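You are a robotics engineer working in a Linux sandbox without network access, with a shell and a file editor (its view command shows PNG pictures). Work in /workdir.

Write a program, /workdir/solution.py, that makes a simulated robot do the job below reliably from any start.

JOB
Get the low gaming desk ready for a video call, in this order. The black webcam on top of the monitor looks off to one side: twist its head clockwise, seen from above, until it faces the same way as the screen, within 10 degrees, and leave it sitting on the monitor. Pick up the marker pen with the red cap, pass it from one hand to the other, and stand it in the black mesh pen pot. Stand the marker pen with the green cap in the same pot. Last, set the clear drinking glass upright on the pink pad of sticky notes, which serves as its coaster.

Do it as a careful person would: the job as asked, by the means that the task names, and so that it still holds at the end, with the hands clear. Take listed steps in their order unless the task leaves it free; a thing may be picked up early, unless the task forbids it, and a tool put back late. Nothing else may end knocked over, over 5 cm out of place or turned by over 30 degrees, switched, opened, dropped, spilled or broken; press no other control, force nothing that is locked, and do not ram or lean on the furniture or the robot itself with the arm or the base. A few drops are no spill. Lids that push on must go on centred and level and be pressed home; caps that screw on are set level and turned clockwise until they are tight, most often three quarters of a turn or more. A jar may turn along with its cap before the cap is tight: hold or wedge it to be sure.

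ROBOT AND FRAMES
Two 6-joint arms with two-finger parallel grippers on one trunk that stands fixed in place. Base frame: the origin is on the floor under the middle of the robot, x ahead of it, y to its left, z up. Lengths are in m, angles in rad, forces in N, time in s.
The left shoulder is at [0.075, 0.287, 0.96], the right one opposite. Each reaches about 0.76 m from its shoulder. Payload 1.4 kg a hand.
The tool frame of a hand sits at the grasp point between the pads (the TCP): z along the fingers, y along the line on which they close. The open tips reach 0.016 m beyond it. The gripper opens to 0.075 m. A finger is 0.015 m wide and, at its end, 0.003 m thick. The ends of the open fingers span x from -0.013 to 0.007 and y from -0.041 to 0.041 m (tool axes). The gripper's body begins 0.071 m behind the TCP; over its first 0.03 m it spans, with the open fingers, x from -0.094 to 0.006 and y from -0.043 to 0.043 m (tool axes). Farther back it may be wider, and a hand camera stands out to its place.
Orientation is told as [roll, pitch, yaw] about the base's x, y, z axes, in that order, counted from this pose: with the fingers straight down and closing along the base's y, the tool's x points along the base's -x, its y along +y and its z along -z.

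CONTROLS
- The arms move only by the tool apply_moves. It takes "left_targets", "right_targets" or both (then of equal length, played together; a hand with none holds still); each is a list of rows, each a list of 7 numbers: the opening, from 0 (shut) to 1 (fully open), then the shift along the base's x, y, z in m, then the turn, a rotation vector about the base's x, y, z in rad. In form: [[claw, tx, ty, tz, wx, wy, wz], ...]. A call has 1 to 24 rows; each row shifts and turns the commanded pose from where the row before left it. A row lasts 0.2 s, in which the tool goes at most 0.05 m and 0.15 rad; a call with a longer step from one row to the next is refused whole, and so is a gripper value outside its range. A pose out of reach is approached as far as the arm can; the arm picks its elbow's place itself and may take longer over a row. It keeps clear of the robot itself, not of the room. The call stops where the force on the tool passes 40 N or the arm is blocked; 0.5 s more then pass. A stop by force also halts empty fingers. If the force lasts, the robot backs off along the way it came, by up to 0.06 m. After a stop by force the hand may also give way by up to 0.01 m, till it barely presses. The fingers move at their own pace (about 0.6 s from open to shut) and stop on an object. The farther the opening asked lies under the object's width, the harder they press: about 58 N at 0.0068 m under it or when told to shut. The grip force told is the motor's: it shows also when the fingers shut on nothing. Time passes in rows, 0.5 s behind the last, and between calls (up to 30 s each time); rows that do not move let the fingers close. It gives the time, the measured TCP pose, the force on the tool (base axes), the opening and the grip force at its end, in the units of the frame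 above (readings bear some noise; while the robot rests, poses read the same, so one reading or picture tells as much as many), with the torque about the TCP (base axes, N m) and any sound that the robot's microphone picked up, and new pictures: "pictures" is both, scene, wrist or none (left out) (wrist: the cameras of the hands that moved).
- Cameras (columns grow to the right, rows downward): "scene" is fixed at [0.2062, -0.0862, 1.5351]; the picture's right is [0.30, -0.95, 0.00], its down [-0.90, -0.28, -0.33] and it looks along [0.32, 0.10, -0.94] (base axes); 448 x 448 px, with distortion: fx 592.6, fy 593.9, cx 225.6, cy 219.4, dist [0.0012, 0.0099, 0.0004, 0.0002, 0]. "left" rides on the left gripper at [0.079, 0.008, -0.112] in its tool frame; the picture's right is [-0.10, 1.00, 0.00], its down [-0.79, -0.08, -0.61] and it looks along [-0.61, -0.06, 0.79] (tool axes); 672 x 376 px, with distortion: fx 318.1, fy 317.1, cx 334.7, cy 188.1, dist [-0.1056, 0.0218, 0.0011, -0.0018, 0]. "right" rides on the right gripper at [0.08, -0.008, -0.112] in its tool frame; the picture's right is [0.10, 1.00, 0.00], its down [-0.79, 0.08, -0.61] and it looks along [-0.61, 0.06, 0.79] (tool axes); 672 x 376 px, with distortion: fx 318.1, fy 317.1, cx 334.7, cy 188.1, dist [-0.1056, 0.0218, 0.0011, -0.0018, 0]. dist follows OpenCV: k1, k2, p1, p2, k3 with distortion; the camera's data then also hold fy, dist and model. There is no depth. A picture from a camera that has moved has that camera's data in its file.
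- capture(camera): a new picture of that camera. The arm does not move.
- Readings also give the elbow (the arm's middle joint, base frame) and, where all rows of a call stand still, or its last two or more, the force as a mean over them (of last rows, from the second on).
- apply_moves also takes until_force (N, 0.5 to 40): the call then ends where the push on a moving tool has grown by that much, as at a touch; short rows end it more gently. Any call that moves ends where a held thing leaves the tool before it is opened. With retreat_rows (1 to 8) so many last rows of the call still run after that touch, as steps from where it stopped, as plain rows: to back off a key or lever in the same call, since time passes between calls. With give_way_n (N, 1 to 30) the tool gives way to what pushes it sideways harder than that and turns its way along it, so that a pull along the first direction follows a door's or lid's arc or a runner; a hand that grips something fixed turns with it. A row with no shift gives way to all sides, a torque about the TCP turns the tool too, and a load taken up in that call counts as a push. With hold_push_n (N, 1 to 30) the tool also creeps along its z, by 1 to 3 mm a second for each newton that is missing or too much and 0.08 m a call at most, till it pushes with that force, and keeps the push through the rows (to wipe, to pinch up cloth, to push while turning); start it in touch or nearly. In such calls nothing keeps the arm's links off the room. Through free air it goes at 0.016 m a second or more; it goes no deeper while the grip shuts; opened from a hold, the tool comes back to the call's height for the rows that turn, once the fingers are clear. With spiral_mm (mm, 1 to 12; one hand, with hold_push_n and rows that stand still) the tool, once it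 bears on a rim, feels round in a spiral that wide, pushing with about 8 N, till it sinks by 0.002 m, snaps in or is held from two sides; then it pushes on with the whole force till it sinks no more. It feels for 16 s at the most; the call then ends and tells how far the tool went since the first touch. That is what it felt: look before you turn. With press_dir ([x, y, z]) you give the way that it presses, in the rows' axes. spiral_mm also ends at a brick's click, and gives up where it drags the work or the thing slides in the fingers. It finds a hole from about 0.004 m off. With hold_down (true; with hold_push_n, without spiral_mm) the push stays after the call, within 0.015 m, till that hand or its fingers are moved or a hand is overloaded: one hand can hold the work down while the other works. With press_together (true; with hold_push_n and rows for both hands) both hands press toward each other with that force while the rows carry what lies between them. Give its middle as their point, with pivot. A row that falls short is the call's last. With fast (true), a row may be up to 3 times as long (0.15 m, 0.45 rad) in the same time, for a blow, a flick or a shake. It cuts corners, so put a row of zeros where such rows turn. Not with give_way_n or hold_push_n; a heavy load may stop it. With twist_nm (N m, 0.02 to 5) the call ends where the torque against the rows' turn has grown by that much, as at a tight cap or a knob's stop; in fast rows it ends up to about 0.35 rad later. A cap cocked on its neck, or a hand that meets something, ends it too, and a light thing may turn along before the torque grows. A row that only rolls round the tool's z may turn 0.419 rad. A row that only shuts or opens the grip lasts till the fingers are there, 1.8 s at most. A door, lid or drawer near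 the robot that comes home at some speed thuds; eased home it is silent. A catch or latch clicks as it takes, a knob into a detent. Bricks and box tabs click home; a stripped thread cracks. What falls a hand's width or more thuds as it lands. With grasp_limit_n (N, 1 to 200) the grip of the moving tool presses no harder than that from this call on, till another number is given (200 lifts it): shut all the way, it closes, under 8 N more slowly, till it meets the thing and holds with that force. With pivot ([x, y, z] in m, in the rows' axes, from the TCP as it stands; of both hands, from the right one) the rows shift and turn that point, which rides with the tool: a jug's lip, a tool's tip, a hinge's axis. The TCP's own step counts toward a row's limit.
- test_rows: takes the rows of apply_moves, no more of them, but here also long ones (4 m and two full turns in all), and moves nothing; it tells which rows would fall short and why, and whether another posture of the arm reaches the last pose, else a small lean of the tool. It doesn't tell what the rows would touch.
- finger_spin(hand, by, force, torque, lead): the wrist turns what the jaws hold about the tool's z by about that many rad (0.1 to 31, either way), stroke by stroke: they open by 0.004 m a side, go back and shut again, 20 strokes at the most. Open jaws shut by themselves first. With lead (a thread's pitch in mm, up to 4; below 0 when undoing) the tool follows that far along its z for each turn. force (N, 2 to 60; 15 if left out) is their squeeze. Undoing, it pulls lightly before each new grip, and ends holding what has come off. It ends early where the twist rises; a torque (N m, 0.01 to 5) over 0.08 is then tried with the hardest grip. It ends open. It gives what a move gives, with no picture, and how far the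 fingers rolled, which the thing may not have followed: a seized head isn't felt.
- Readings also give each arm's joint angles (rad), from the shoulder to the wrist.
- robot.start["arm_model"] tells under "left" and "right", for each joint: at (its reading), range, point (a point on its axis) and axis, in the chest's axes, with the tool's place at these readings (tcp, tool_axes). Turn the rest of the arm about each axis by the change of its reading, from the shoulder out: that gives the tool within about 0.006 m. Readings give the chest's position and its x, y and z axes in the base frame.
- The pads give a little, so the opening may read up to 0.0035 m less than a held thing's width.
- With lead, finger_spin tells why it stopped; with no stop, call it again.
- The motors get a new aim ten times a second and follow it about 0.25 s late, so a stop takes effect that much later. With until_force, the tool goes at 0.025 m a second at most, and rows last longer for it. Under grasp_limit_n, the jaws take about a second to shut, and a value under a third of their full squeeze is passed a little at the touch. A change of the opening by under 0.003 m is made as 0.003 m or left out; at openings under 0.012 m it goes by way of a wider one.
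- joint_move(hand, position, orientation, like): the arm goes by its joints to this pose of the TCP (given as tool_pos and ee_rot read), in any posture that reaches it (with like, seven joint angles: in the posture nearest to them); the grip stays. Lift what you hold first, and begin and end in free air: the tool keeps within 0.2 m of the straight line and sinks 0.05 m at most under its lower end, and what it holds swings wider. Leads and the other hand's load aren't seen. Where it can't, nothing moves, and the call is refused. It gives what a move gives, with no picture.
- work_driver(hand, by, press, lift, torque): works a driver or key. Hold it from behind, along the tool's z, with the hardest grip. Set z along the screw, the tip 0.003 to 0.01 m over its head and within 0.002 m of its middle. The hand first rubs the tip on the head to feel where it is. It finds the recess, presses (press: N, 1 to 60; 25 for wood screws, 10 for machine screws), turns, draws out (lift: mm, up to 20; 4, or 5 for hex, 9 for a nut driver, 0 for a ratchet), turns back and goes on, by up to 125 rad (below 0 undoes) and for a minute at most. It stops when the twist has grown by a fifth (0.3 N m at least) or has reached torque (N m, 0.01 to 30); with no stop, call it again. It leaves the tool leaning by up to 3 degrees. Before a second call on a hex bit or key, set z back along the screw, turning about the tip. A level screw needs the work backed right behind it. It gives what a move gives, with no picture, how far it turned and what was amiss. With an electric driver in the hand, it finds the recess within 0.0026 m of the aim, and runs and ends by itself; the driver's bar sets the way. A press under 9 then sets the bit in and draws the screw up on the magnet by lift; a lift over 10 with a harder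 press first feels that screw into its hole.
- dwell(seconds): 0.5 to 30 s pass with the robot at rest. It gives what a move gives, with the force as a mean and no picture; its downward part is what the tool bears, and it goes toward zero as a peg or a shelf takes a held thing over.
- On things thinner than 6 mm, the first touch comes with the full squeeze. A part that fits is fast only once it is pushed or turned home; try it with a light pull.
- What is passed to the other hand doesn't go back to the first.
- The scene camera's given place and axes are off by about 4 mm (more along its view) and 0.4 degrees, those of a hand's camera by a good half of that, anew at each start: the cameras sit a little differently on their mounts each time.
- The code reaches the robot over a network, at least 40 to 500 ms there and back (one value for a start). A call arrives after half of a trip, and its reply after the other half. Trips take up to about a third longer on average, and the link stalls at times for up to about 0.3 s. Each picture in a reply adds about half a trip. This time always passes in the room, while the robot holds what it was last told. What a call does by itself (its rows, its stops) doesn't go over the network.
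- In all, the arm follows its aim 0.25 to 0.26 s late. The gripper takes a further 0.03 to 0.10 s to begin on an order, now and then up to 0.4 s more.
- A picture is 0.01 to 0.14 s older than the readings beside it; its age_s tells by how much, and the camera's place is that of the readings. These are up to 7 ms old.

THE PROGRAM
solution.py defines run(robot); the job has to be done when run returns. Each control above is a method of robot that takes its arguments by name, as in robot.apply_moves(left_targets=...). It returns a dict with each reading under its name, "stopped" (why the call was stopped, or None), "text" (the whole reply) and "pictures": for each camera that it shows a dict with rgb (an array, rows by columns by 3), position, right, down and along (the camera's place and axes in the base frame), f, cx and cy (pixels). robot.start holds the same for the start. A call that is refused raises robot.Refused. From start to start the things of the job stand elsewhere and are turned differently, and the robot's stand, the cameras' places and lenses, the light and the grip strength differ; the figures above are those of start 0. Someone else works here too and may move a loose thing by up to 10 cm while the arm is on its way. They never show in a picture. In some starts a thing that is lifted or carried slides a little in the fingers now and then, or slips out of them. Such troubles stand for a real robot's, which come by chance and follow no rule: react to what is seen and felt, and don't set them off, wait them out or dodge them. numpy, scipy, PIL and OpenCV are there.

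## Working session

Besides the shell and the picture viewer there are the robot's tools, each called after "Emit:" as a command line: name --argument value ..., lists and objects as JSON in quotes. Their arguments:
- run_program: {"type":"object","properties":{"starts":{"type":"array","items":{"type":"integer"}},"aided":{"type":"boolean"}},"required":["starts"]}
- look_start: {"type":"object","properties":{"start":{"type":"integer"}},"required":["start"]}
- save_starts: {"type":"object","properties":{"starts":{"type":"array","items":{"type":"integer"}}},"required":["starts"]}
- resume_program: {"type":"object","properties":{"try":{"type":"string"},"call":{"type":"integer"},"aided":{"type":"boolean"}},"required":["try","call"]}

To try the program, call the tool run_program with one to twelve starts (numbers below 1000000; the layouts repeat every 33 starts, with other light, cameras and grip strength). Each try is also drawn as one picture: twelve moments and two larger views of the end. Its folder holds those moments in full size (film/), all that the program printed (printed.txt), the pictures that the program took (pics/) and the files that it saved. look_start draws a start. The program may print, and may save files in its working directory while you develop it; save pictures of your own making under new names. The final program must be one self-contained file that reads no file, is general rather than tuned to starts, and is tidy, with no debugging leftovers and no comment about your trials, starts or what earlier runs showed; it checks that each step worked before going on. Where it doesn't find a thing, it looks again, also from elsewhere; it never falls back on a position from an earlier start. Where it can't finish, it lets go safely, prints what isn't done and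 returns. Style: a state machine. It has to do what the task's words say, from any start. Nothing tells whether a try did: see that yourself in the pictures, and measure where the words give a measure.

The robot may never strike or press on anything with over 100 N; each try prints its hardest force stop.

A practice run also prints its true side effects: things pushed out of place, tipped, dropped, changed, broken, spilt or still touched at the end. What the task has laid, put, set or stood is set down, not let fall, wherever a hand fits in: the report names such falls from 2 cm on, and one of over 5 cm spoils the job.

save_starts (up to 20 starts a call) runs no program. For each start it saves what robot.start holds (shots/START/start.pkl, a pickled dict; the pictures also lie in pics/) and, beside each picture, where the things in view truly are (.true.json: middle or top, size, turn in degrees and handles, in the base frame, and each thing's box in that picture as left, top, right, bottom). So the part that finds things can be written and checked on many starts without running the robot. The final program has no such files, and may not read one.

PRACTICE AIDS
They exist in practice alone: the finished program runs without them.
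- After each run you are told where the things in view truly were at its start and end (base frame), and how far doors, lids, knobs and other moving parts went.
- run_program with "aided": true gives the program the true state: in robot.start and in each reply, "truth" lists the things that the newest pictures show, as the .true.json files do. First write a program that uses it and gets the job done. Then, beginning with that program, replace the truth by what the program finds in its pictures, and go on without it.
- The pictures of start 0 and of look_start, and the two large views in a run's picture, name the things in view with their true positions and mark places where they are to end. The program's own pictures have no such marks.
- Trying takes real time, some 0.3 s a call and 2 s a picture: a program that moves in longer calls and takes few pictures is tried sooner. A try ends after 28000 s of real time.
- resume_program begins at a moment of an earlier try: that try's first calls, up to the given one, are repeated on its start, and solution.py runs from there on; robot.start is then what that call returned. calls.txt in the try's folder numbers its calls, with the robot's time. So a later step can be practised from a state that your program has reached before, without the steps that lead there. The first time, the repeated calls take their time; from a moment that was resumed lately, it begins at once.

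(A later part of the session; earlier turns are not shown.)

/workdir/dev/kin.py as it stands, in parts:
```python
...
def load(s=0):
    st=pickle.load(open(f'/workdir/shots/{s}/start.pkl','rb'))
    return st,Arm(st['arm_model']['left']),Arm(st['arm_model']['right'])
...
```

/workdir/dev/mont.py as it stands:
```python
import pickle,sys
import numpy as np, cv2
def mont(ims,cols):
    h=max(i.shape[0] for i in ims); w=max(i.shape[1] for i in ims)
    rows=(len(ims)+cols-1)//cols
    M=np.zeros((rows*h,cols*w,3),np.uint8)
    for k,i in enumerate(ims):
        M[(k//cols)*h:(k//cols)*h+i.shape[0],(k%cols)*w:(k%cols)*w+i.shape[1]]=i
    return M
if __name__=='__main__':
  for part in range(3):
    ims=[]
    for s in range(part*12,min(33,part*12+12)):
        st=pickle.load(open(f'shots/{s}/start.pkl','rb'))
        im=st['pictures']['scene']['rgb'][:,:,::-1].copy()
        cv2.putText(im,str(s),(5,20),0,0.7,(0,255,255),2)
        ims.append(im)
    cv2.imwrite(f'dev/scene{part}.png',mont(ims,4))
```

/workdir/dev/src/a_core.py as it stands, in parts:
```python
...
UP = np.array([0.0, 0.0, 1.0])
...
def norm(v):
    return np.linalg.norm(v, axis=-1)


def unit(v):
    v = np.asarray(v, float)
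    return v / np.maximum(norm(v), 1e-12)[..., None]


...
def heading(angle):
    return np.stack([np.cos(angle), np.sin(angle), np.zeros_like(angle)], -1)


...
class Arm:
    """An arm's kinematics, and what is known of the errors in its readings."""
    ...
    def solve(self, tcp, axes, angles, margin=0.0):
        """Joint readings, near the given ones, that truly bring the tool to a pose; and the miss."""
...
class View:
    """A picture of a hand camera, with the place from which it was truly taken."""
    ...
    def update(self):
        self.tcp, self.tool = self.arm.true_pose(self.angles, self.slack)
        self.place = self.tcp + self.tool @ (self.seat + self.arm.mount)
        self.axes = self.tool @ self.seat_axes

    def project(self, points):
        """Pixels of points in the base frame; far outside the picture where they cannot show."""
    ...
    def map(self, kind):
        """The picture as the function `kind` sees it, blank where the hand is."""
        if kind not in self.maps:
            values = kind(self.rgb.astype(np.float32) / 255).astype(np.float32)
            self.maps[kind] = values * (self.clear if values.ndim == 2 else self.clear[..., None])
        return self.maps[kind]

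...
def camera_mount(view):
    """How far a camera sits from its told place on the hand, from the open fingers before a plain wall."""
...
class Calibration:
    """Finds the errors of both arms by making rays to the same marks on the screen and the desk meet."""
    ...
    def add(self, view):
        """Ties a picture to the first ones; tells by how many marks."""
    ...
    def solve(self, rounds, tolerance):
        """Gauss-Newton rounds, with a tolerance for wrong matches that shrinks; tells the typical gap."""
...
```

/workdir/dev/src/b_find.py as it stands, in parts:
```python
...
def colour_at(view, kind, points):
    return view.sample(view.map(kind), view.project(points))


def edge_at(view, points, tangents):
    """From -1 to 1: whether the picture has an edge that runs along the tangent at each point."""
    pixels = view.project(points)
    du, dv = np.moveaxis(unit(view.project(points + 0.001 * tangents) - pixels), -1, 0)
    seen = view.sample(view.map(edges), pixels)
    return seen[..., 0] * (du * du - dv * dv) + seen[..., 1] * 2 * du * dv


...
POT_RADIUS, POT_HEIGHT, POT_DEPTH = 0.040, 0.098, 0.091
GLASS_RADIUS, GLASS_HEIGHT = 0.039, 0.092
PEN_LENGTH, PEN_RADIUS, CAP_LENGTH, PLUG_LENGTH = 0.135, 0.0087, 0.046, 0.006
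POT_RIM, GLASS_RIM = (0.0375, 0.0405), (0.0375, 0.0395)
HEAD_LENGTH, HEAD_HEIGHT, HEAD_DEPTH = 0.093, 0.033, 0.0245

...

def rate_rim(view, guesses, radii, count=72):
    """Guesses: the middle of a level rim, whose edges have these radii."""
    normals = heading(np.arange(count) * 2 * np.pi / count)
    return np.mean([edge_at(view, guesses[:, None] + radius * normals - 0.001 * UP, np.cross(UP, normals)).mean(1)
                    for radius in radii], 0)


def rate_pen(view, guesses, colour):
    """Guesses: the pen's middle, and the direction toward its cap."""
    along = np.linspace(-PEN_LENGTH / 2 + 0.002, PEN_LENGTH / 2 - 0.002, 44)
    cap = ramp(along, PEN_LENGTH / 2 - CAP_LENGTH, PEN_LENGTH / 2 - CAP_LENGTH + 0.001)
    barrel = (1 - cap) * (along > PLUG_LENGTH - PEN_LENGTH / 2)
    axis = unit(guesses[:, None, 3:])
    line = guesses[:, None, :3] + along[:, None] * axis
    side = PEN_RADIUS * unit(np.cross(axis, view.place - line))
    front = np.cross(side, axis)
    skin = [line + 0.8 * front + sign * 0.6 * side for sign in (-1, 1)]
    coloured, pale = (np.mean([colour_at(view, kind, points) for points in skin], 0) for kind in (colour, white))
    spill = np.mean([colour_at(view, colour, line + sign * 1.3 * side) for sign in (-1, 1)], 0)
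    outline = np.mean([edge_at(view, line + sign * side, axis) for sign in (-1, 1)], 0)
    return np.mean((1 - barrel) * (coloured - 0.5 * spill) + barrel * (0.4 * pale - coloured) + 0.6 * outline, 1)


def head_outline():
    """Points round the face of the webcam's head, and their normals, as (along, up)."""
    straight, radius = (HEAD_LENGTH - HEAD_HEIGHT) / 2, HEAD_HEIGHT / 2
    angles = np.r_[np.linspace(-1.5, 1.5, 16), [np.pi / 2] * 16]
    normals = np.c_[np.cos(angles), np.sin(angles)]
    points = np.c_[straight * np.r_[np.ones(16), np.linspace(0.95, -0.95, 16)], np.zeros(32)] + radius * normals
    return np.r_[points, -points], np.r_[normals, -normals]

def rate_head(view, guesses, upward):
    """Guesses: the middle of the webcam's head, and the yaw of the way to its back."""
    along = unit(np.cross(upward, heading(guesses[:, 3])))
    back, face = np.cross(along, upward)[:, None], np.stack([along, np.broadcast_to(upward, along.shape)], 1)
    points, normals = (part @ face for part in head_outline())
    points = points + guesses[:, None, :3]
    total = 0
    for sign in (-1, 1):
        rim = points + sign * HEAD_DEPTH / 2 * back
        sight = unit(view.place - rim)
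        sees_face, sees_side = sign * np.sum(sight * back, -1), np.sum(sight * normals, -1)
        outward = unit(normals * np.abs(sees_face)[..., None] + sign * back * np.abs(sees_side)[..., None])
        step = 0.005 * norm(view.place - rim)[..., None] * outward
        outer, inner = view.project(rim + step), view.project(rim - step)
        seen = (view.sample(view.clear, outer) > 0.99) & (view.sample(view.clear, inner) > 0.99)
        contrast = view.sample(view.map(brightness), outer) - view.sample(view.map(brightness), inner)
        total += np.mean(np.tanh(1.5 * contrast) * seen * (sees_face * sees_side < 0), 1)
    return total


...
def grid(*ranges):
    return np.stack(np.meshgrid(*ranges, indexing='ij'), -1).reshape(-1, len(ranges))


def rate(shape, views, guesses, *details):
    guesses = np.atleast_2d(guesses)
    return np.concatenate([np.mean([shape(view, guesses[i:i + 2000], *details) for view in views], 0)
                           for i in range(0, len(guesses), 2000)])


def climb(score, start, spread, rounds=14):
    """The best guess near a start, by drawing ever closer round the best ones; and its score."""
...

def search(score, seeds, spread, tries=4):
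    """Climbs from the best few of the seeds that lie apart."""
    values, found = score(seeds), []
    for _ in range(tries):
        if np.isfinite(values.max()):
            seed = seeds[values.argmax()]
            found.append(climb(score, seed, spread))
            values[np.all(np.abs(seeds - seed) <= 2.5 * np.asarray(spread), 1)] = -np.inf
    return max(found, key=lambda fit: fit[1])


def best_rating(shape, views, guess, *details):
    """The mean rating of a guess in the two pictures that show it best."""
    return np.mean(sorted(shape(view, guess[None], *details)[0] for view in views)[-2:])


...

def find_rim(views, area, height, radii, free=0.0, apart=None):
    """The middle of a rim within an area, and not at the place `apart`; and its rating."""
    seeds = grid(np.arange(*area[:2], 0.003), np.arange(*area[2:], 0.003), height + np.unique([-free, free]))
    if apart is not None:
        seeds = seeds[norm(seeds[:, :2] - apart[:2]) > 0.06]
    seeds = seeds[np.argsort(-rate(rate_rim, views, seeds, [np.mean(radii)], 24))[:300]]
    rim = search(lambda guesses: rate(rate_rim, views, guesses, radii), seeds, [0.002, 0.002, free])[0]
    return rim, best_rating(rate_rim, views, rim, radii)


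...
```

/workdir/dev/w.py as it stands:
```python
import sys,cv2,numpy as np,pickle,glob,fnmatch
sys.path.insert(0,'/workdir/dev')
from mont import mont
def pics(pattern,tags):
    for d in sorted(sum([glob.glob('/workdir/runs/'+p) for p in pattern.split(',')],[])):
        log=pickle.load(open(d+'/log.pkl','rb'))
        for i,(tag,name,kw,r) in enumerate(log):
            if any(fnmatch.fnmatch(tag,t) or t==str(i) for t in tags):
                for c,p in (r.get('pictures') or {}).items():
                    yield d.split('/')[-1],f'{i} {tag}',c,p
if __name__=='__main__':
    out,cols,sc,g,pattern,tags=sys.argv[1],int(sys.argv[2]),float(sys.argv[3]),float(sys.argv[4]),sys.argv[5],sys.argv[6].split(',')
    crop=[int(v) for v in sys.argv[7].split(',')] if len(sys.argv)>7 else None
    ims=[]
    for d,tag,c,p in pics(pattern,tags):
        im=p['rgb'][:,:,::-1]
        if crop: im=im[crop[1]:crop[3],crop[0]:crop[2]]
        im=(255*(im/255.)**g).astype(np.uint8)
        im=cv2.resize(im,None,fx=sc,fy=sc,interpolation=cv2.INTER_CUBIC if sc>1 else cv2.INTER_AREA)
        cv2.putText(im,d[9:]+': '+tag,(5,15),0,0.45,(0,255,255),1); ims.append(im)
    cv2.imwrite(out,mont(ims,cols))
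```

```bash
cd /workdir/dev; cat ../runs/010_start22/notes.txt; python3 w.py a.png 4 0.58 0.7 '010*' 'over,at,grip,show,take,taken,hover,in,inL,let,out,outL'
```

```text
pad [ 344.1 -189.9  319.9] 0.83 pot [341.7 -94.8 405.2] 0.63
red [  333.1    44.9   408.5     3.3 -1000.      0. ] 1.0
green [  357.1    45.5   407.5     6.4 -1000.      0. ] 0.98
near [ 332.6   45.3  408.5   11.8 -999.9    0. ] 1.02 [ 0.9 -0.6  2.4  0.7  1.  -0.1]
near [  332.1    45.4   408.5     7.7 -1000.      0. ] 0.98 [ 0.3 -0.2  0.8  0.2  1.  -0.3]
near [  331.7    45.4   408.5     4.3 -1000.      0. ] 0.89 [ 0.6 -0.6  1.5  0.3  0.8 -0.2]
over l [329.7  62.6 442.6] w 24.2 g 0.1 miss [-0.1  0.4  0.1  0.3  0.2 -0. ] mar[343,40,409] y-90 t0 mar[367,40,409] y-90 t0
at l [330.7  50.6 415.5] w 24.2 g 0.1 miss [-1.1 -0.3 -0.  -0.1  0.1 -0.2] mar[343,40,409] y-90 t0 mar[367,40,409] y-90 t0
grip l [330.7  50.6 415.5] w 15.8 g 26.5 mar[341,40,410] y-91 t3 mar[367,40,409] y-90 t0
up l [329.4  53.7 462.9] w 15.8 g 26.7 mar[338,42,456] y-91 t3 mar[367,40,409] y-90 t0
reach True
reach True
hold [ -1.8   0.    8.6 -65.2] -> [ -2.1  -3.4  12.8 -64.5] [0.33, 0.83, 0.68]
take r [364.  -31.6 573.1] w 40.3 g 0.0 miss [ 0.2  0.6 -0.4 -0.4  0.1 -0.2] mar[373,-2,542] y-92 t45 mar[367,40,409] y-90 t0
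taken r [363.4 -30.5 571.7] w 19.2 g 28.4 mar[374,-2,542] y-92 t45 mar[367,40,409] y-90 t0
left_out l [368.   61.9 557.9] w 49.9 g 0.1 mar[374,-2,542] y-91 t45 mar[367,40,409] y-90 t0
reach True True
hold [  19.8   -0.    42.4 -154.9] -> [  19.3   -1.8   42.8 -154.1] [0.52, 0.87]
pot [339.6 -92.6 405.2] 0.7
in r [320.4 -81.5 424.3] w 19.2 g 28.3 miss [-0.4 -1.3  0.2 -0.1 -0.1 -0.2] mar[346,-84,383] y-179 t71 mar[367,40,409] y-90 t0
inL l [341.5 125.5 599.3] w 74.9 g 0.0 mar[346,-84,383] y-179 t71 mar[367,40,409] y-90 t0
let r [320.4 -82.1 424.1] w 32.2 g 0.1 mar[340,-88,378] y-172 t68 mar[367,40,409] y-90 t0
out r [286.1 -82.1 519.1] w 32.2 g 0.1 mar[340,-96,377] y-166 t69 mar[367,40,409] y-90 t0
outL l [342.1 125.2 599.9] w 74.9 g 0.0 mar[340,-96,377] y-166 t69 mar[367,40,409] y-90 t0
near [ 356.6   46.   407.5   16.6 -999.9    0. ] 0.94 [-0.9  0.7  1.2  0.   0.5  0.1]
near [ 356.7   46.1  407.5   12.9 -999.9    0. ] 0.89 [ 0.2  0.1  0.7 -0.2  0.6 -0.2]
near [  356.7    46.3   407.5     9.9 -1000.      0. ] 0.78 [ 0.5  0.1  0.4  0.1  0.9 -0.3]
over l [356.9  63.8 441.6] w 34.8 g 0.1 miss [-0.3  0.2  0.1 -0.4 -0.1  0.1] mar[340,-96,377] y-166 t69 mar[367,40,409] y-90 t0
at l [356.7  51.4 414. ] w 34.8 g 0.1 miss [ 0.  -0.1  0.6 -0.1 -0.1 -0.2] mar[340,-96,377] y-166 t69 mar[367,40,409] y-90 t0
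grip l [355.7  51.1 413.9] w 15.8 g 25.7 mar[340,-96,377] y-166 t69 mar[366,40,409] y-90 t3
up l [356.3  50.8 463.2] w 15.8 g 25.7 mar[340,-96,377] y-166 t69 mar[365,40,457] y-90 t3
reach True
reach True
hold [ -1.7   0.    7.8 -65.1] -> [ -4.3  -0.6  12.7 -66. ] [0.38, 0.74, 0.47]
take r [371.4 -30.1 575.9] w 40.1 g 0.0 miss [-2.7 -1.3 -0.9 -0.3  0.3  0.1] mar[340,-96,377] y-166 t69 mar[375,-3,542] y-92 t45
taken r [367.7 -31.1 573.6] w 19.2 g 27.5 mar[340,-96,377] y-166 t69 mar[377,-2,542] y-92 t45
left_out l [369.   63.6 557.4] w 49.9 g 0.0 mar[340,-96,377] y-166 t69 mar[377,-2,542] y-92 t45
reach True True
hold [  19.    -0.    42.9 -155. ] -> [  18.3   -2.1   46.1 -155.4] [0.48, 0.89]
pot [339.6 -92.2 405.2] 0.59
in r [ 331.5 -111.5  428.8] w 19.2 g 27.4 miss [-6.1 -4.1 -2.  -0.7  0.8 -0.2] mar[340,-95,377] y-164 t69 mar[355,-108,386] y-155 t70
inL l [342.4 125.2 600.5] w 74.9 g 0.1 mar[340,-95,377] y-164 t69 mar[355,-108,386] y-155 t70
let r [ 331.3 -111.2  428.8] w 32.2 g 0.0 mar[345,-93,374] y-166 t60 mar[350,-111,375] y-163 t61
out r [ 300.9 -124.4  525. ] w 32.2 g 0.1 mar[345,-94,374] y-167 t60 mar[350,-112,375] y-163 t61
outL l [342.2 124.9 600.5] w 74.9 g 0.0 mar[345,-94,374] y-167 t60 mar[350,-112,375] y-163 t61
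```

View /workdir/dev/a.png

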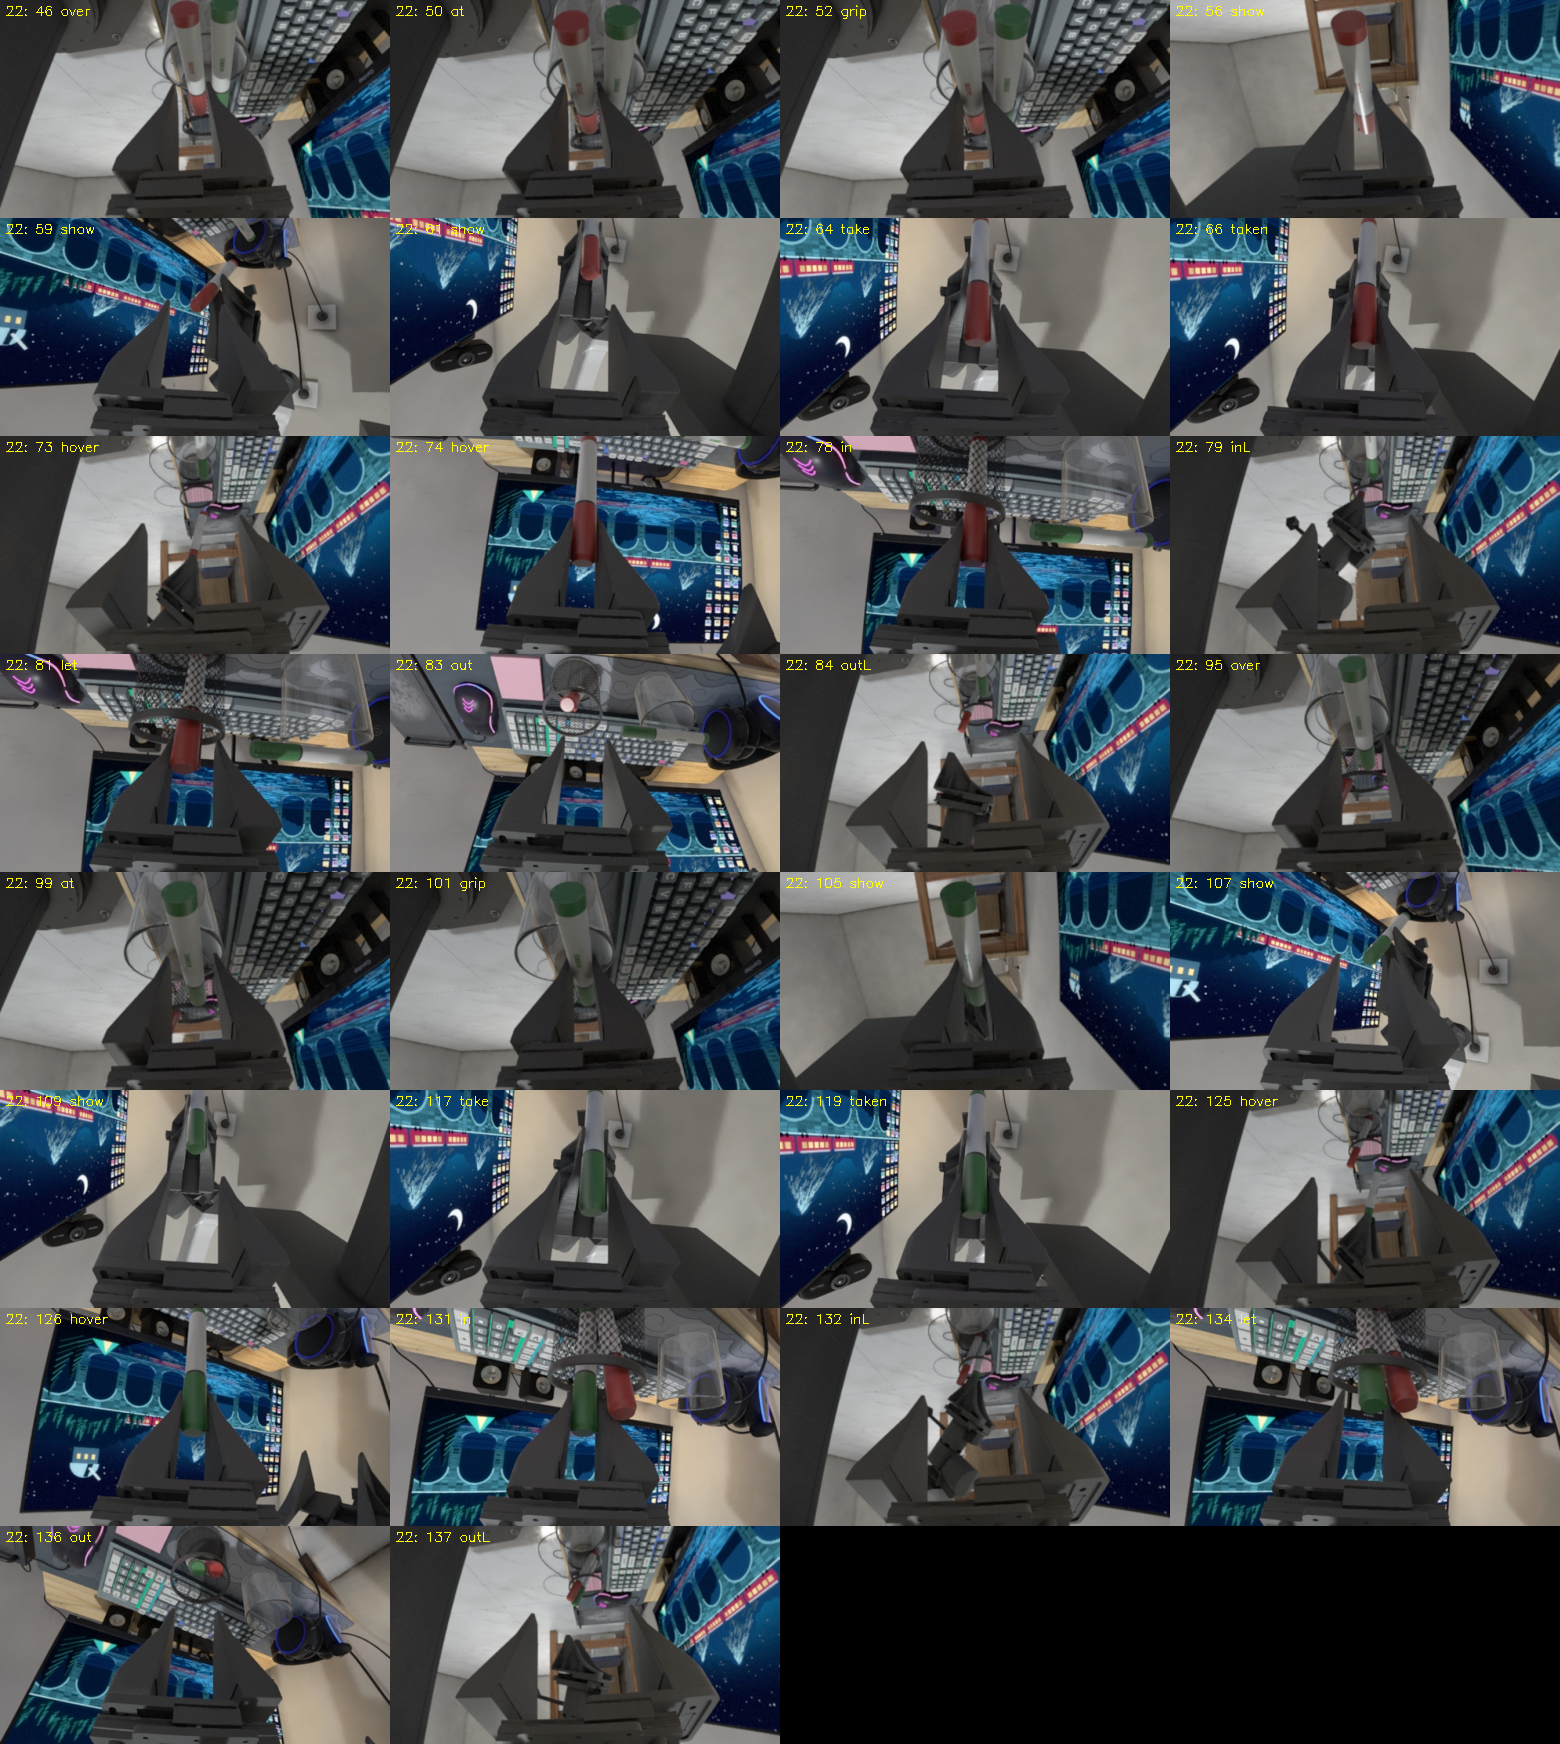

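```bash
cd /workdir/dev; python3 w.py a.png 2 1.0 0.7 '010*' 'glass'
```

```text
(no output)
```

View /workdir/dev/a.png

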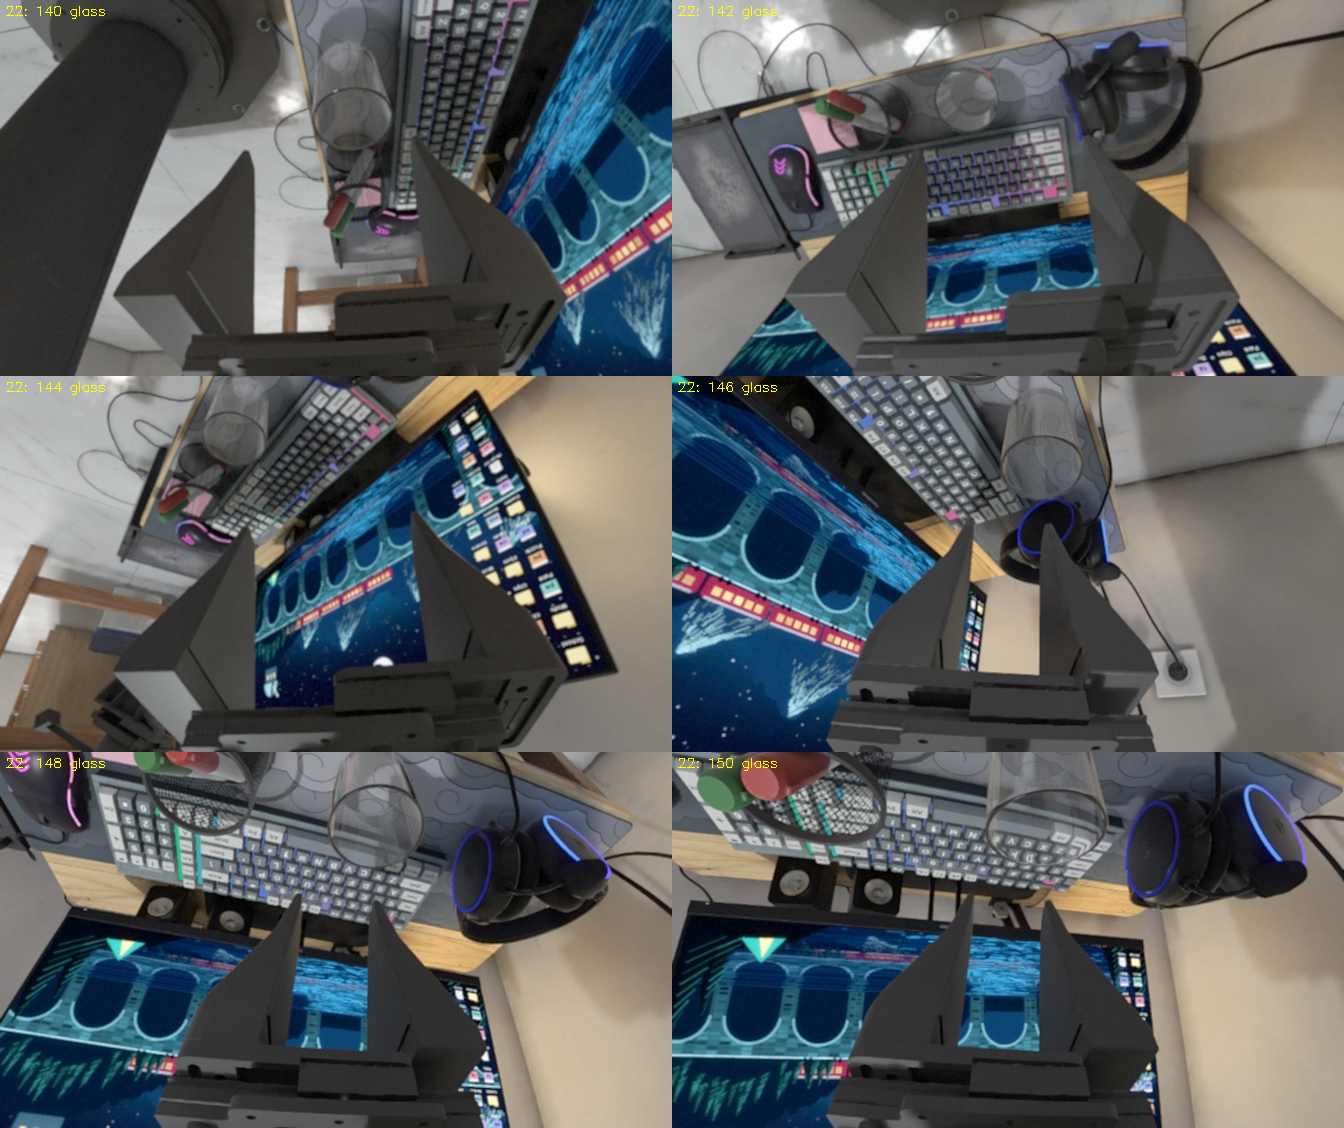

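```bash
cd /workdir/dev; cat >> lib.py <<'E'
def replay(d,tags=None):
    """calibrated views of a run: list of (index, tag, view, reply, truth)"""
    import fnmatch
    if not d.startswith('/'): d=glob.glob('/workdir/runs/'+d)[0]
    log=pickle.load(open(d+'/log.pkl','rb')); st=log[0][3]
    arms={h:Arm(h,st) for h in('left','right')}; cal=Calibration(list(arms.values())); last=st; out=[]; got=set()
    for i,(tag,name,kw,r) in enumerate(log):
        if name=='capture' and kw['camera']!='scene':
            c=kw['camera']; v=View(arms[c],{**last,**r})
            if c not in got and v.width>0.07:
                m=camera_mount(v)
                if m is not None: arms[c].mount=m; got.add(c)
                continue
            if len(cal.views)<14 or tags is None or any(fnmatch.fnmatch(tag,t) for t in tags):
                cal.add(v); out.append((i,tag,v,last,r.get('truth')))
                if len(cal.views)==14: cal.solve(20,0.1)
        elif 'left_width' in r: last=r
    cal.solve(8,0.012)
    for o in out: o[2].update()
    return out,arms,cal
def draw(im,view,pts,col=(0,255,255),sc=1,off=(0,0)):
    for p in view.project(np.asarray(pts)): cv2.circle(im,tuple(np.round((p-off+0.5)*sc-0.5).astype(int).tolist()),1,col,-1)
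E
cat > t8.py <<'E'
exec(open('lib.py').read())
from mont import mont
out,arms,cal=replay('010*',['glass'])
vs=[o[2] for o in out if o[1]=='glass']
pickle.dump(vs,open('g010.pkl','wb'))
g,s=climb(lambda q:rate(rate_rim,vs,q,GLASS_RIM),[0.345,0.045,0.399],[.003]*3); print(g*1000,s,[round(float(rate_rim(v,g[None],GLASS_RIM)[0]),2) for v in vs])
for r in np.arange(0.034,0.043,0.001): print(round(r,3),round(rate(rate_rim,vs,g,[r])[0],2),end=' | ')
print()
for h in (0.074,0.078,0.082,0.086,0.09,0.092):
    print(h,[round(float(rate(rate_rim,vs,g-h*UP,[r])[0]),2) for r in np.arange(0.026,0.038,0.001)])
def sides(view,q,r0,r1):
    t=np.linspace(0.05,0.95,16)[:,None]; c=q[:,None]-t*GLASS_HEIGHT*UP; r=r0+(r1-r0)*t
    d=(view.place-c)*[1,1,0]; D=norm(d)[...,None]; d=d/D
    cs=np.clip((r+(r0-r1)/GLASS_HEIGHT*(view.place-c)[...,2:])/D,-1,1); o=0
    for sg in(-1,1):
        n=cs*d+sg*np.sqrt(1-cs**2)*np.cross(UP,d)
        o=o+edge_at(view,c+r*n,unit(UP+n*(r0-r1)/GLASS_HEIGHT)).mean(1)/2
    return o
for r0 in (0.038,0.039,0.04): print(r0,[round(float(rate(sides,vs,g,r0,r)[0]),2) for r in np.arange(0.028,0.038,0.001)])
E
python3 t8.py
```

```text
[344.4  46.6 399.2] 0.5967310548034309 [0.61, 0.55, 0.6, 0.62, 0.63, 0.58]
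0.034 0.15 | 0.035 0.29 | 0.036 0.46 | 0.037 0.58 | 0.038 0.63 | 0.039 0.6 | 0.04 0.54 | 0.041 0.44 | 0.042 0.29 | 
0.074 [0.06, 0.08, 0.09, 0.11, 0.12, 0.11, 0.11, 0.12, 0.11, 0.11, 0.1, 0.09]
0.078 [0.03, 0.05, 0.07, 0.09, 0.12, 0.15, 0.17, 0.17, 0.16, 0.14, 0.12, 0.1]
0.082 [0.04, 0.05, 0.06, 0.08, 0.1, 0.14, 0.17, 0.18, 0.18, 0.19, 0.19, 0.17]
0.086 [0.06, 0.08, 0.09, 0.09, 0.1, 0.11, 0.13, 0.16, 0.2, 0.23, 0.23, 0.2]
0.09 [0.1, 0.11, 0.11, 0.1, 0.1, 0.12, 0.15, 0.19, 0.22, 0.22, 0.2, 0.16]
0.092 [0.1, 0.11, 0.11, 0.1, 0.11, 0.15, 0.18, 0.21, 0.22, 0.2, 0.18, 0.14]
0.038 [0.19, 0.22, 0.46, 0.51, 0.55, 0.58, 0.58, 0.59, 0.58, 0.55]
0.039 [0.21, 0.24, 0.3, 0.5, 0.55, 0.59, 0.61, 0.6, 0.58, 0.54]
0.04 [0.24, 0.28, 0.34, 0.41, 0.54, 0.56, 0.6, 0.6, 0.56, 0.49]
```

```bash
cd /workdir/dev; python3 - <<'E'
s=open('src/b_find.py').read()
s=s.replace('''GLASS_RADIUS, GLASS_HEIGHT = 0.039, 0.092
''','''GLASS_RADIUS, GLASS_HEIGHT, GLASS_TAPER = 0.039, 0.092, 0.05
''')
s=s.replace('''POT_RIM, GLASS_RIM = (0.0375, 0.0405), (0.0375, 0.0395)
''','')
a=s.index('def rate_rim'); b=s.index('def rate_pen')
s=s[:a]+'''def rate_rim(view, guesses, radii, count=72):
    """Guesses: the middle of a level rim, whose edges have these radii."""
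    normals = heading(np.arange(count) * 2 * np.pi / count)
    return np.mean([edge_at(view, guesses[:, None] + radius * normals - 0.001 * UP, np.cross(UP, normals)).mean(1)
                    for radius in radii], 0)


def rate_sides(view, guesses, radius, height, taper):
    """Guesses: the middle of the rim of an upright vessel, whose outline is rated."""
    depths = np.linspace(0.05, 0.95, 16)[:, None] * height
    line, radii = guesses[:, None] - depths * UP, radius - taper * depths
    sight = view.place - line
    toward = unit(sight * [1, 1, 0])
    share = np.clip((radii + taper * sight[..., 2:]) / norm(sight[..., :2])[..., None], -1, 1)
    normals = [share * toward + sign * np.sqrt(1 - share ** 2) * np.cross(UP, toward) for sign in (-1, 1)]
    return np.mean([edge_at(view, line + radii * normal, UP + taper * normal).mean(1) for normal in normals], 0)


def rate_pot(view, guesses):
    return 0.8 * rate_rim(view, guesses, [POT_RADIUS - 0.0025, POT_RADIUS + 0.0005]) \\
        + 0.2 * rate_sides(view, guesses, POT_RADIUS, POT_HEIGHT, 0.0)


def rate_glass(view, guesses):
    return 0.65 * rate_rim(view, guesses, [GLASS_RADIUS - 0.002, GLASS_RADIUS]) \\
        + 0.35 * rate_sides(view, guesses, GLASS_RADIUS, GLASS_HEIGHT, GLASS_TAPER)


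'''+s[b:]
a=s.index('def find_rim')
s=s[:a]+'''def find_vessel(shape, views, area, height, free=0.0, apart=None):
    """The middle of the pot's or the glass's rim within an area, and not at the place `apart`; and its rating."""
    seeds = grid(np.arange(*area[:2], 0.003), np.arange(*area[2:], 0.003), height + np.unique([-free, free]))
    if apart is not None:
        seeds = seeds[norm(seeds[:, :2] - apart[:2]) > 0.06]
    seeds = seeds[np.argsort(-rate(rate_rim, views, seeds, [GLASS_RADIUS], 24))[:300]]
    rim = search(lambda guesses: rate(shape, views, guesses), seeds, [0.002, 0.002, free])[0]
    return rim, best_rating(shape, views, rim)


def fit_pen(views, seeds, colour, spread):
    pen = search(lambda guesses: rate(rate_pen, views, guesses, colour), np.atleast_2d(seeds), spread, 3)[0]
    return np.r_[pen[:3], unit(pen[3:])], best_rating(rate_pen, views, pen, colour)


def find_pen(views, area, level, colour):
    """A pen that lies or leans anywhere within an area of the desk; and its rating."""
    caps = grid(np.arange(*area[:2], 0.007), np.arange(*area[2:], 0.007), level + np.arange(PEN_RADIUS, 0.125, 0.007))
    around = 0.004 * np.r_[np.eye(3), -np.eye(3)]
    caps = caps[np.argsort(-np.mean([colour_at(view, colour, caps[:, None] + around) for view in views], (0, 2)))[:30]]
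    which, yaws, slopes = grid(np.arange(len(caps)), np.arange(0, 2 * np.pi, 0.15), np.radians(np.arange(-60, 61, 12))).T
    axes = heading(yaws) * np.cos(slopes)[:, None] + np.outer(np.sin(slopes), UP)
    seeds = np.c_[caps[which.astype(int)] - (PEN_LENGTH - CAP_LENGTH) / 2 * axes, axes]
    seeds = seeds[seeds[:, 2] - np.abs(seeds[:, 5]) * PEN_LENGTH / 2 > level - 0.005]
    return fit_pen(views, seeds, colour, [0.004] * 3 + [0.07] * 3)


def find_potted_pen(views, pot, colour):
    """A pen that stands in the pot; and its rating."""
    def pens(guesses):
        foot, top = (pot + np.c_[part, np.zeros(len(part))] for part in np.hsplit(guesses, 2))
        axes = unit(top - foot + POT_DEPTH * UP)
        return np.c_[foot - (POT_DEPTH - 0.003) * UP + PEN_LENGTH / 2 * axes, axes]

    def score(guesses):
        outside = np.maximum(norm(guesses.reshape(-1, 2, 2)) - POT_RADIUS + PEN_RADIUS, 0).sum(1)
        return rate(rate_pen, views, pens(guesses), colour) - 30 * outside

    pen = pens(search(score, grid(*[np.linspace(-0.028, 0.028, 8)] * 4), [0.004] * 4)[0][None])[0]
    return pen, best_rating(rate_pen, views, pen, colour)
'''
open('src/b_find.py','w').write(s)
E
cat > t9.py <<'E'
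exec(open('lib.py').read())
vs=pickle.load(open('g010.pkl','rb'))
area=(0.25,0.48,-0.34,0.27); pot=np.array([.3417,-.0948,.4052])
for v in vs:
    t=time.time()
    g,s=find_vessel(rate_glass,[v],area,0.399,0,pot); p,s2=find_vessel(rate_pot,[v],area,0.405,0,g)
    o=[g*1000,round(s,2),p*1000,round(s2,2)]
    for c in(red,green):
        q,s=find_potted_pen([v],pot,c); o+=[q[:3]*1000,round(np.degrees(np.arctan2(q[4],q[3]))),round(np.degrees(np.arcsin(q[5]))),round(s,2)]
    print(*o,round(time.time()-t,1))
for c in(red,green):
    q,s=find_potted_pen(vs[:3],pot,c); print(q[:3]*1000,round(np.degrees(np.arctan2(q[4],q[3]))),round(np.degrees(np.arcsin(q[5]))),round(s,2))
    q,s=find_pen(vs[:3],area,0.307,c); print(q[:3]*1000,round(np.degrees(np.arctan2(q[4],q[3]))),round(np.degrees(np.arcsin(q[5]))),round(s,2))
D=pickle.load(open('v007.pkl','rb'))
for k,(V,th,scr,yaw) in D.items():
    for v in V.values(): v.maps={}
    G=np.array(th['tumbler']['centre']);P=np.array(th['pen pot']['centre'])+[0,0,0.049];N=np.array(th['sticky notes']['centre'])+[0,0,.005]
    vs=[V[h+i] for h in'lr' for i in'356']; area=(scr[0]-0.29,scr[0]-0.06,scr[1]-0.36,scr[1]+0.25); t=time.time()
    pot,s=find_vessel(rate_pot,vs,area,0.407,0.003); o=[k,'pot',(pot-P)*1000,round(s,2),round(time.time()-t,1)]
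    lv=pot[2]-POT_HEIGHT
    g,s=find_vessel(rate_glass,vs,area,lv+GLASS_HEIGHT,0.0,pot); o+=['glass',(g-G-[0,0,.046])*1000,round(s,2),round(time.time()-t,1)]
    for col,dx in((red,-.012),(green,.012)):
        p,s=find_pen(vs[:3],area,lv,col); o+=['pen',(p[:3]-G-[dx,0,.055])*1000,p[3:]*57,round(s,2)]
    print(*o,round(time.time()-t,1))
E
python3 t9.py
```

```text
[344.5  45.3 399. ] 0.64 [342.8 -91.  405. ] 0.42 [336.4 -84.7 376.4] -171 61 0.7 [337.5 -96.6 378. ] -154 64 0.47 0.8
[344.3  45.7 399. ] 0.57 [343.  -94.1 405. ] 0.52 [331.4 -91.1 380.5] 156 70 0.86 [ 339.4 -106.5  379.2] 175 67 0.71 0.8
[345.4  44.9 399. ] 0.63 [342.4 -92.4 405. ] 0.41 [335.9 -84.8 376.3] -169 61 0.79 [337.9 -99.3 376.1] -145 61 0.49 0.8
[344.6  46.7 399. ] 0.6 [417.4 195.7 405. ] 0.3 [357.8 -75.8 380.7] 130 70 0.03 [357.8 -75.8 380.7] 130 70 0.03 0.8
[344.   46.8 399. ] 0.67 [341.  -92.2 405. ] 0.36 [336.9 -79.9 376.4] 164 61 0.68 [336.9 -79.9 376.4] 164 61 0.68 0.8
[343.8  46.6 399. ] 0.52 [343.8 -93.3 405. ] 0.34 [337.8 -92.1 375.6] -162 60 0.42 [ 343.2 -102.4  375.1] -138 59 0.24 0.8
[335.9 -87.3 375.7] -165 60 0.8
[336.6 -89.  372.4] -165 60 0.8
[ 339.6 -106.7  377.7] -174 64 0.55
[ 340.9 -111.8  368.4] -180 65 0.58
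4 pot [-11.2  -7.8   0.4] 0.64 1.1 glass [-7.7 -9.5  0.4] 0.4 1.9 pen [-5.7 -8.1 -2.1] [ -1.4 -57.   -1.5] 0.87 pen [ -2.   40.  -23.4] [-4.2 29.2 48.8] 0.65 4.3
13 pot [-22.5  -3.1   2.3] 0.65 1.2 glass [-19.3  -3.7   2.3] 0.48 2.0 pen [-17.5  -3.7   0.3] [ -1.2 -57.   -1.3] 0.86 pen [-14.4  47.3 -19.9] [-3.7 28.4 49.3] 0.63 4.3
2 pot [-11.1   3.4   0.5] 0.58 1.1 glass [-12.8   2.6   0.5] 0.29 2.0 pen [-10.7   2.8   0.3] [  1.2 -57.   -1.9] 0.99 pen [-10.6   2.9  -1.1] [  1.2 -56.9  -3. ] 0.93 4.2
22 pot [-10.1   4.8  -1.4] 0.59 1.1 glass [-11.1   4.2  -1.4] 0.35 2.0 pen [-8.8  4.9 -2.9] [  0.9 -57.   -2.1] 0.93 pen [-8.6  5.4 -3.7] [  1.2 -56.9  -3. ] 0.92 4.4
5 pot [-9.7  4.7  1.6] 0.62 1.2 glass [-12.3   3.8   1.6] 0.43 2.1 pen [-10.4   4.8  -0.7] [  1.1 -56.9  -2.2] 1.04 pen [-10.6   5.3   0.4] [  1.2 -57.   -2. ] 0.98 4.4
```

```bash
cd /workdir/dev; python3 - <<'E'
s=open('src/b_find.py').read()
a=s.index('def rate_rim'); b=s.index('def rate_pot')
s=s[:a]+'''def upward(guesses):
    """A vessel's axis: upright, unless the guesses tell its lean along x and y after the middle of its rim."""
    lean = guesses[..., 3:] if guesses.shape[-1] > 3 else 0 * guesses[..., :2]
    return unit(np.concatenate([lean, np.ones_like(lean[..., :1])], -1))


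def rate_rim(view, guesses, radii, count=72):
    """Guesses: the middle of a rim, whose edges have these radii."""
    up = upward(guesses)[:, None]
    normals = unit(np.cross(heading(np.arange(count) * 2 * np.pi / count), up))
    middle, tangents = guesses[:, None, :3] - 0.001 * up, np.cross(up, normals)
    return np.mean([edge_at(view, middle + radius * normals, tangents).mean(1) for radius in radii], 0)


def rate_sides(view, guesses, radius, height, taper):
    """Guesses: the middle of the rim of a vessel, whose sides are rated."""
    up, depths = upward(guesses)[:, None], np.linspace(0.05, 0.95, 16)[:, None] * height
    line, radii = guesses[:, None, :3] - depths * up, radius - taper * depths
    above = np.sum((view.place - line) * up, -1, keepdims=True)
    sight = view.place - line - above * up
    share = np.clip((radii + taper * above) / norm(sight)[..., None], -1, 1)
    normals = [share * unit(sight) + sign * np.sqrt(1 - share ** 2) * np.cross(up, unit(sight)) for sign in (-1, 1)]
    return np.mean([edge_at(view, line + radii * normal, up + taper * normal).mean(1) for normal in normals], 0)


'''+s[b:]
s=s.replace('''def rate_head(view, guesses, upward):
    """Guesses: the middle of the webcam's head, and the yaw of the way to its back."""
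    along = unit(np.cross(upward, heading(guesses[:, 3])))
    back, face = np.cross(along, upward)[:, None], np.stack([along, np.broadcast_to(upward, along.shape)], 1)''','''def rate_head(view, guesses, up):
    """Guesses: the middle of the webcam's head, and the yaw of the way to its back."""
    along = unit(np.cross(up, heading(guesses[:, 3])))
    back, face = np.cross(along, up)[:, None], np.stack([along, np.broadcast_to(up, along.shape)], 1)''')
s=s.replace('''def fit_pen(views, seeds, colour, spread):
    pen = search(lambda guesses: rate(rate_pen, views, guesses, colour), np.atleast_2d(seeds), spread, 3)[0]''','''def fit_pen(views, seeds, colour, spread, tries=1):
    pen = search(lambda guesses: rate(rate_pen, views, guesses, colour), np.atleast_2d(seeds), spread, tries)[0]''')
s=s.replace("[0.004] * 3 + [0.07] * 3)","[0.006] * 3 + [0.1] * 3, 12)")
open('src/b_find.py','w').write(s)
E
sed -i '1,/^D=/{/^D=/!d}' t9.py; sed -i "1i exec(open('lib.py').read())" t9.py; python3 t9.py
```

```text
4 pot [-11.2  -7.8   0.4] 0.64 1.6 glass [-7.7 -9.5  0.4] 0.4 2.7 pen [-5.7 -8.  -2. ] [ -1.4 -57.   -1.5] 0.88 pen [-5.3 -8.4 -2.3] [ -1.4 -56.9  -2.4] 0.85 6.8
13 pot [-22.5  -3.1   2.3] 0.65 1.5 glass [-19.3  -3.7   2.3] 0.48 2.6 pen [-17.5  -3.6   0.5] [ -1.2 -57.   -1.3] 0.86 pen [-14.3  47.3 -19.9] [-3.7 28.4 49.3] 0.63 6.8
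2 pot [-11.1   3.4   0.5] 0.58 1.5 glass [-12.8   2.6   0.5] 0.29 2.5 pen [-10.7   2.8   0.4] [  1.2 -57.   -1.8] 0.99 pen [-10.6   2.8  -1.3] [  1.2 -56.9  -2.9] 0.93 6.3
22 pot [-10.1   4.8  -1.4] 0.59 1.5 glass [-11.1   4.2  -1.4] 0.35 2.6 pen [-8.8  4.8 -2.8] [  0.9 -57.   -2. ] 0.93 pen [-8.7  5.4 -3.8] [  1.3 -56.9  -3.1] 0.92 6.7
5 pot [-9.7  4.7  1.6] 0.62 1.4 glass [-12.3   3.8   1.6] 0.43 2.4 pen [-10.4   4.8  -0.7] [  1.1 -56.9  -2.3] 1.04 pen [-10.6   5.3   0.4] [  1.2 -56.9  -2.2] 0.98 6.2
```

```bash
cd /workdir/dev; python3 - <<'E'
s=open('src/b_find.py').read()
a=s.index('def search'); b=s.index('def best_rating')
s=s[:a]+'''def peaks(seeds, values, spacing, count):
    """The best few of the seeds that lie apart."""
    order, best = np.argsort(-values), []
    while len(order) and len(best) < count:
        best.append(seeds[order[0]])
        order = order[np.any(np.abs(seeds[order] - best[-1]) > spacing, 1)]
    return np.array(best)


def search(score, seeds, spread, tries=4):
    """The best of the climbs from a few good seeds; and its score."""
    starts = peaks(seeds, score(seeds), 2.5 * np.asarray(spread), tries)
    return max((climb(score, start, spread) for start in starts), key=lambda fit: fit[1])


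'''+s[b:]
s=s.replace("""    caps = caps[np.argsort(-np.mean([colour_at(view, colour, caps[:, None] + around) for view in views], (0, 2)))[:30]]
""","""    caps = peaks(caps, np.mean([colour_at(view, colour, caps[:, None] + around) for view in views], (0, 2)), 0.008, 30)
""")
open('src/b_find.py','w').write(s)
E
python3 t9.py; python3 - <<'E'
import os; os.chdir('/workdir/dev')
exec(open('lib.py').read())
from mont import mont
D=pickle.load(open('v007.pkl','rb')); ims=[]
for k in('13','4'):
  V=D[k][0]
  for n in('l3','l5','l6'):
    v=V[n]; im=(255*(v.rgb[:,:,::-1]/255.)**0.7).astype(np.uint8).copy()
    m=v.map(green); im[m>0.5]=(255,0,255); ims.append(im[:260,100:500])
cv2.imwrite('a.png',mont(ims,3))
E
```

```text
4 pot [-11.2  -7.8   0.4] 0.64 1.4 glass [-7.7 -9.5  0.4] 0.4 2.4 pen [-5.7 -8.  -2. ] [ -1.4 -57.   -1.5] 0.88 pen [-5.2 -8.4 -2.5] [ -1.3 -56.9  -2.6] 0.85 6.0
13 pot [-22.5  -3.1   2.3] 0.65 1.4 glass [-19.3  -3.7   2.3] 0.48 2.5 pen [-17.5  -3.7   0.4] [ -1.2 -57.   -1.4] 0.86 pen [-14.3  47.3 -19.9] [-3.7 28.4 49.3] 0.63 6.2
2 pot [-11.1   3.4   0.5] 0.58 1.5 glass [-12.8   2.6   0.5] 0.29 2.6 pen [-10.8   2.8   0.3] [  1.1 -57.   -1.9] 0.99 pen [-10.6   2.8  -1.3] [  1.2 -56.9  -2.9] 0.93 6.4
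22 pot [-10.1   4.8  -1.4] 0.59 1.5 glass [-11.1   4.2  -1.4] 0.35 2.5 pen [-8.9  4.9 -2.8] [  0.9 -57.   -2.1] 0.93 pen [-8.6  5.4 -3.9] [  1.3 -56.9  -3.1] 0.92 6.1
5 pot [-9.7  4.7  1.6] 0.62 1.5 glass [-12.3   3.8   1.6] 0.43 2.6 pen [-10.4   4.7  -0.7] [  1.1 -56.9  -2.4] 1.04 pen [-10.5   5.3   0.2] [  1.3 -56.9  -2.1] 0.98 6.5
```

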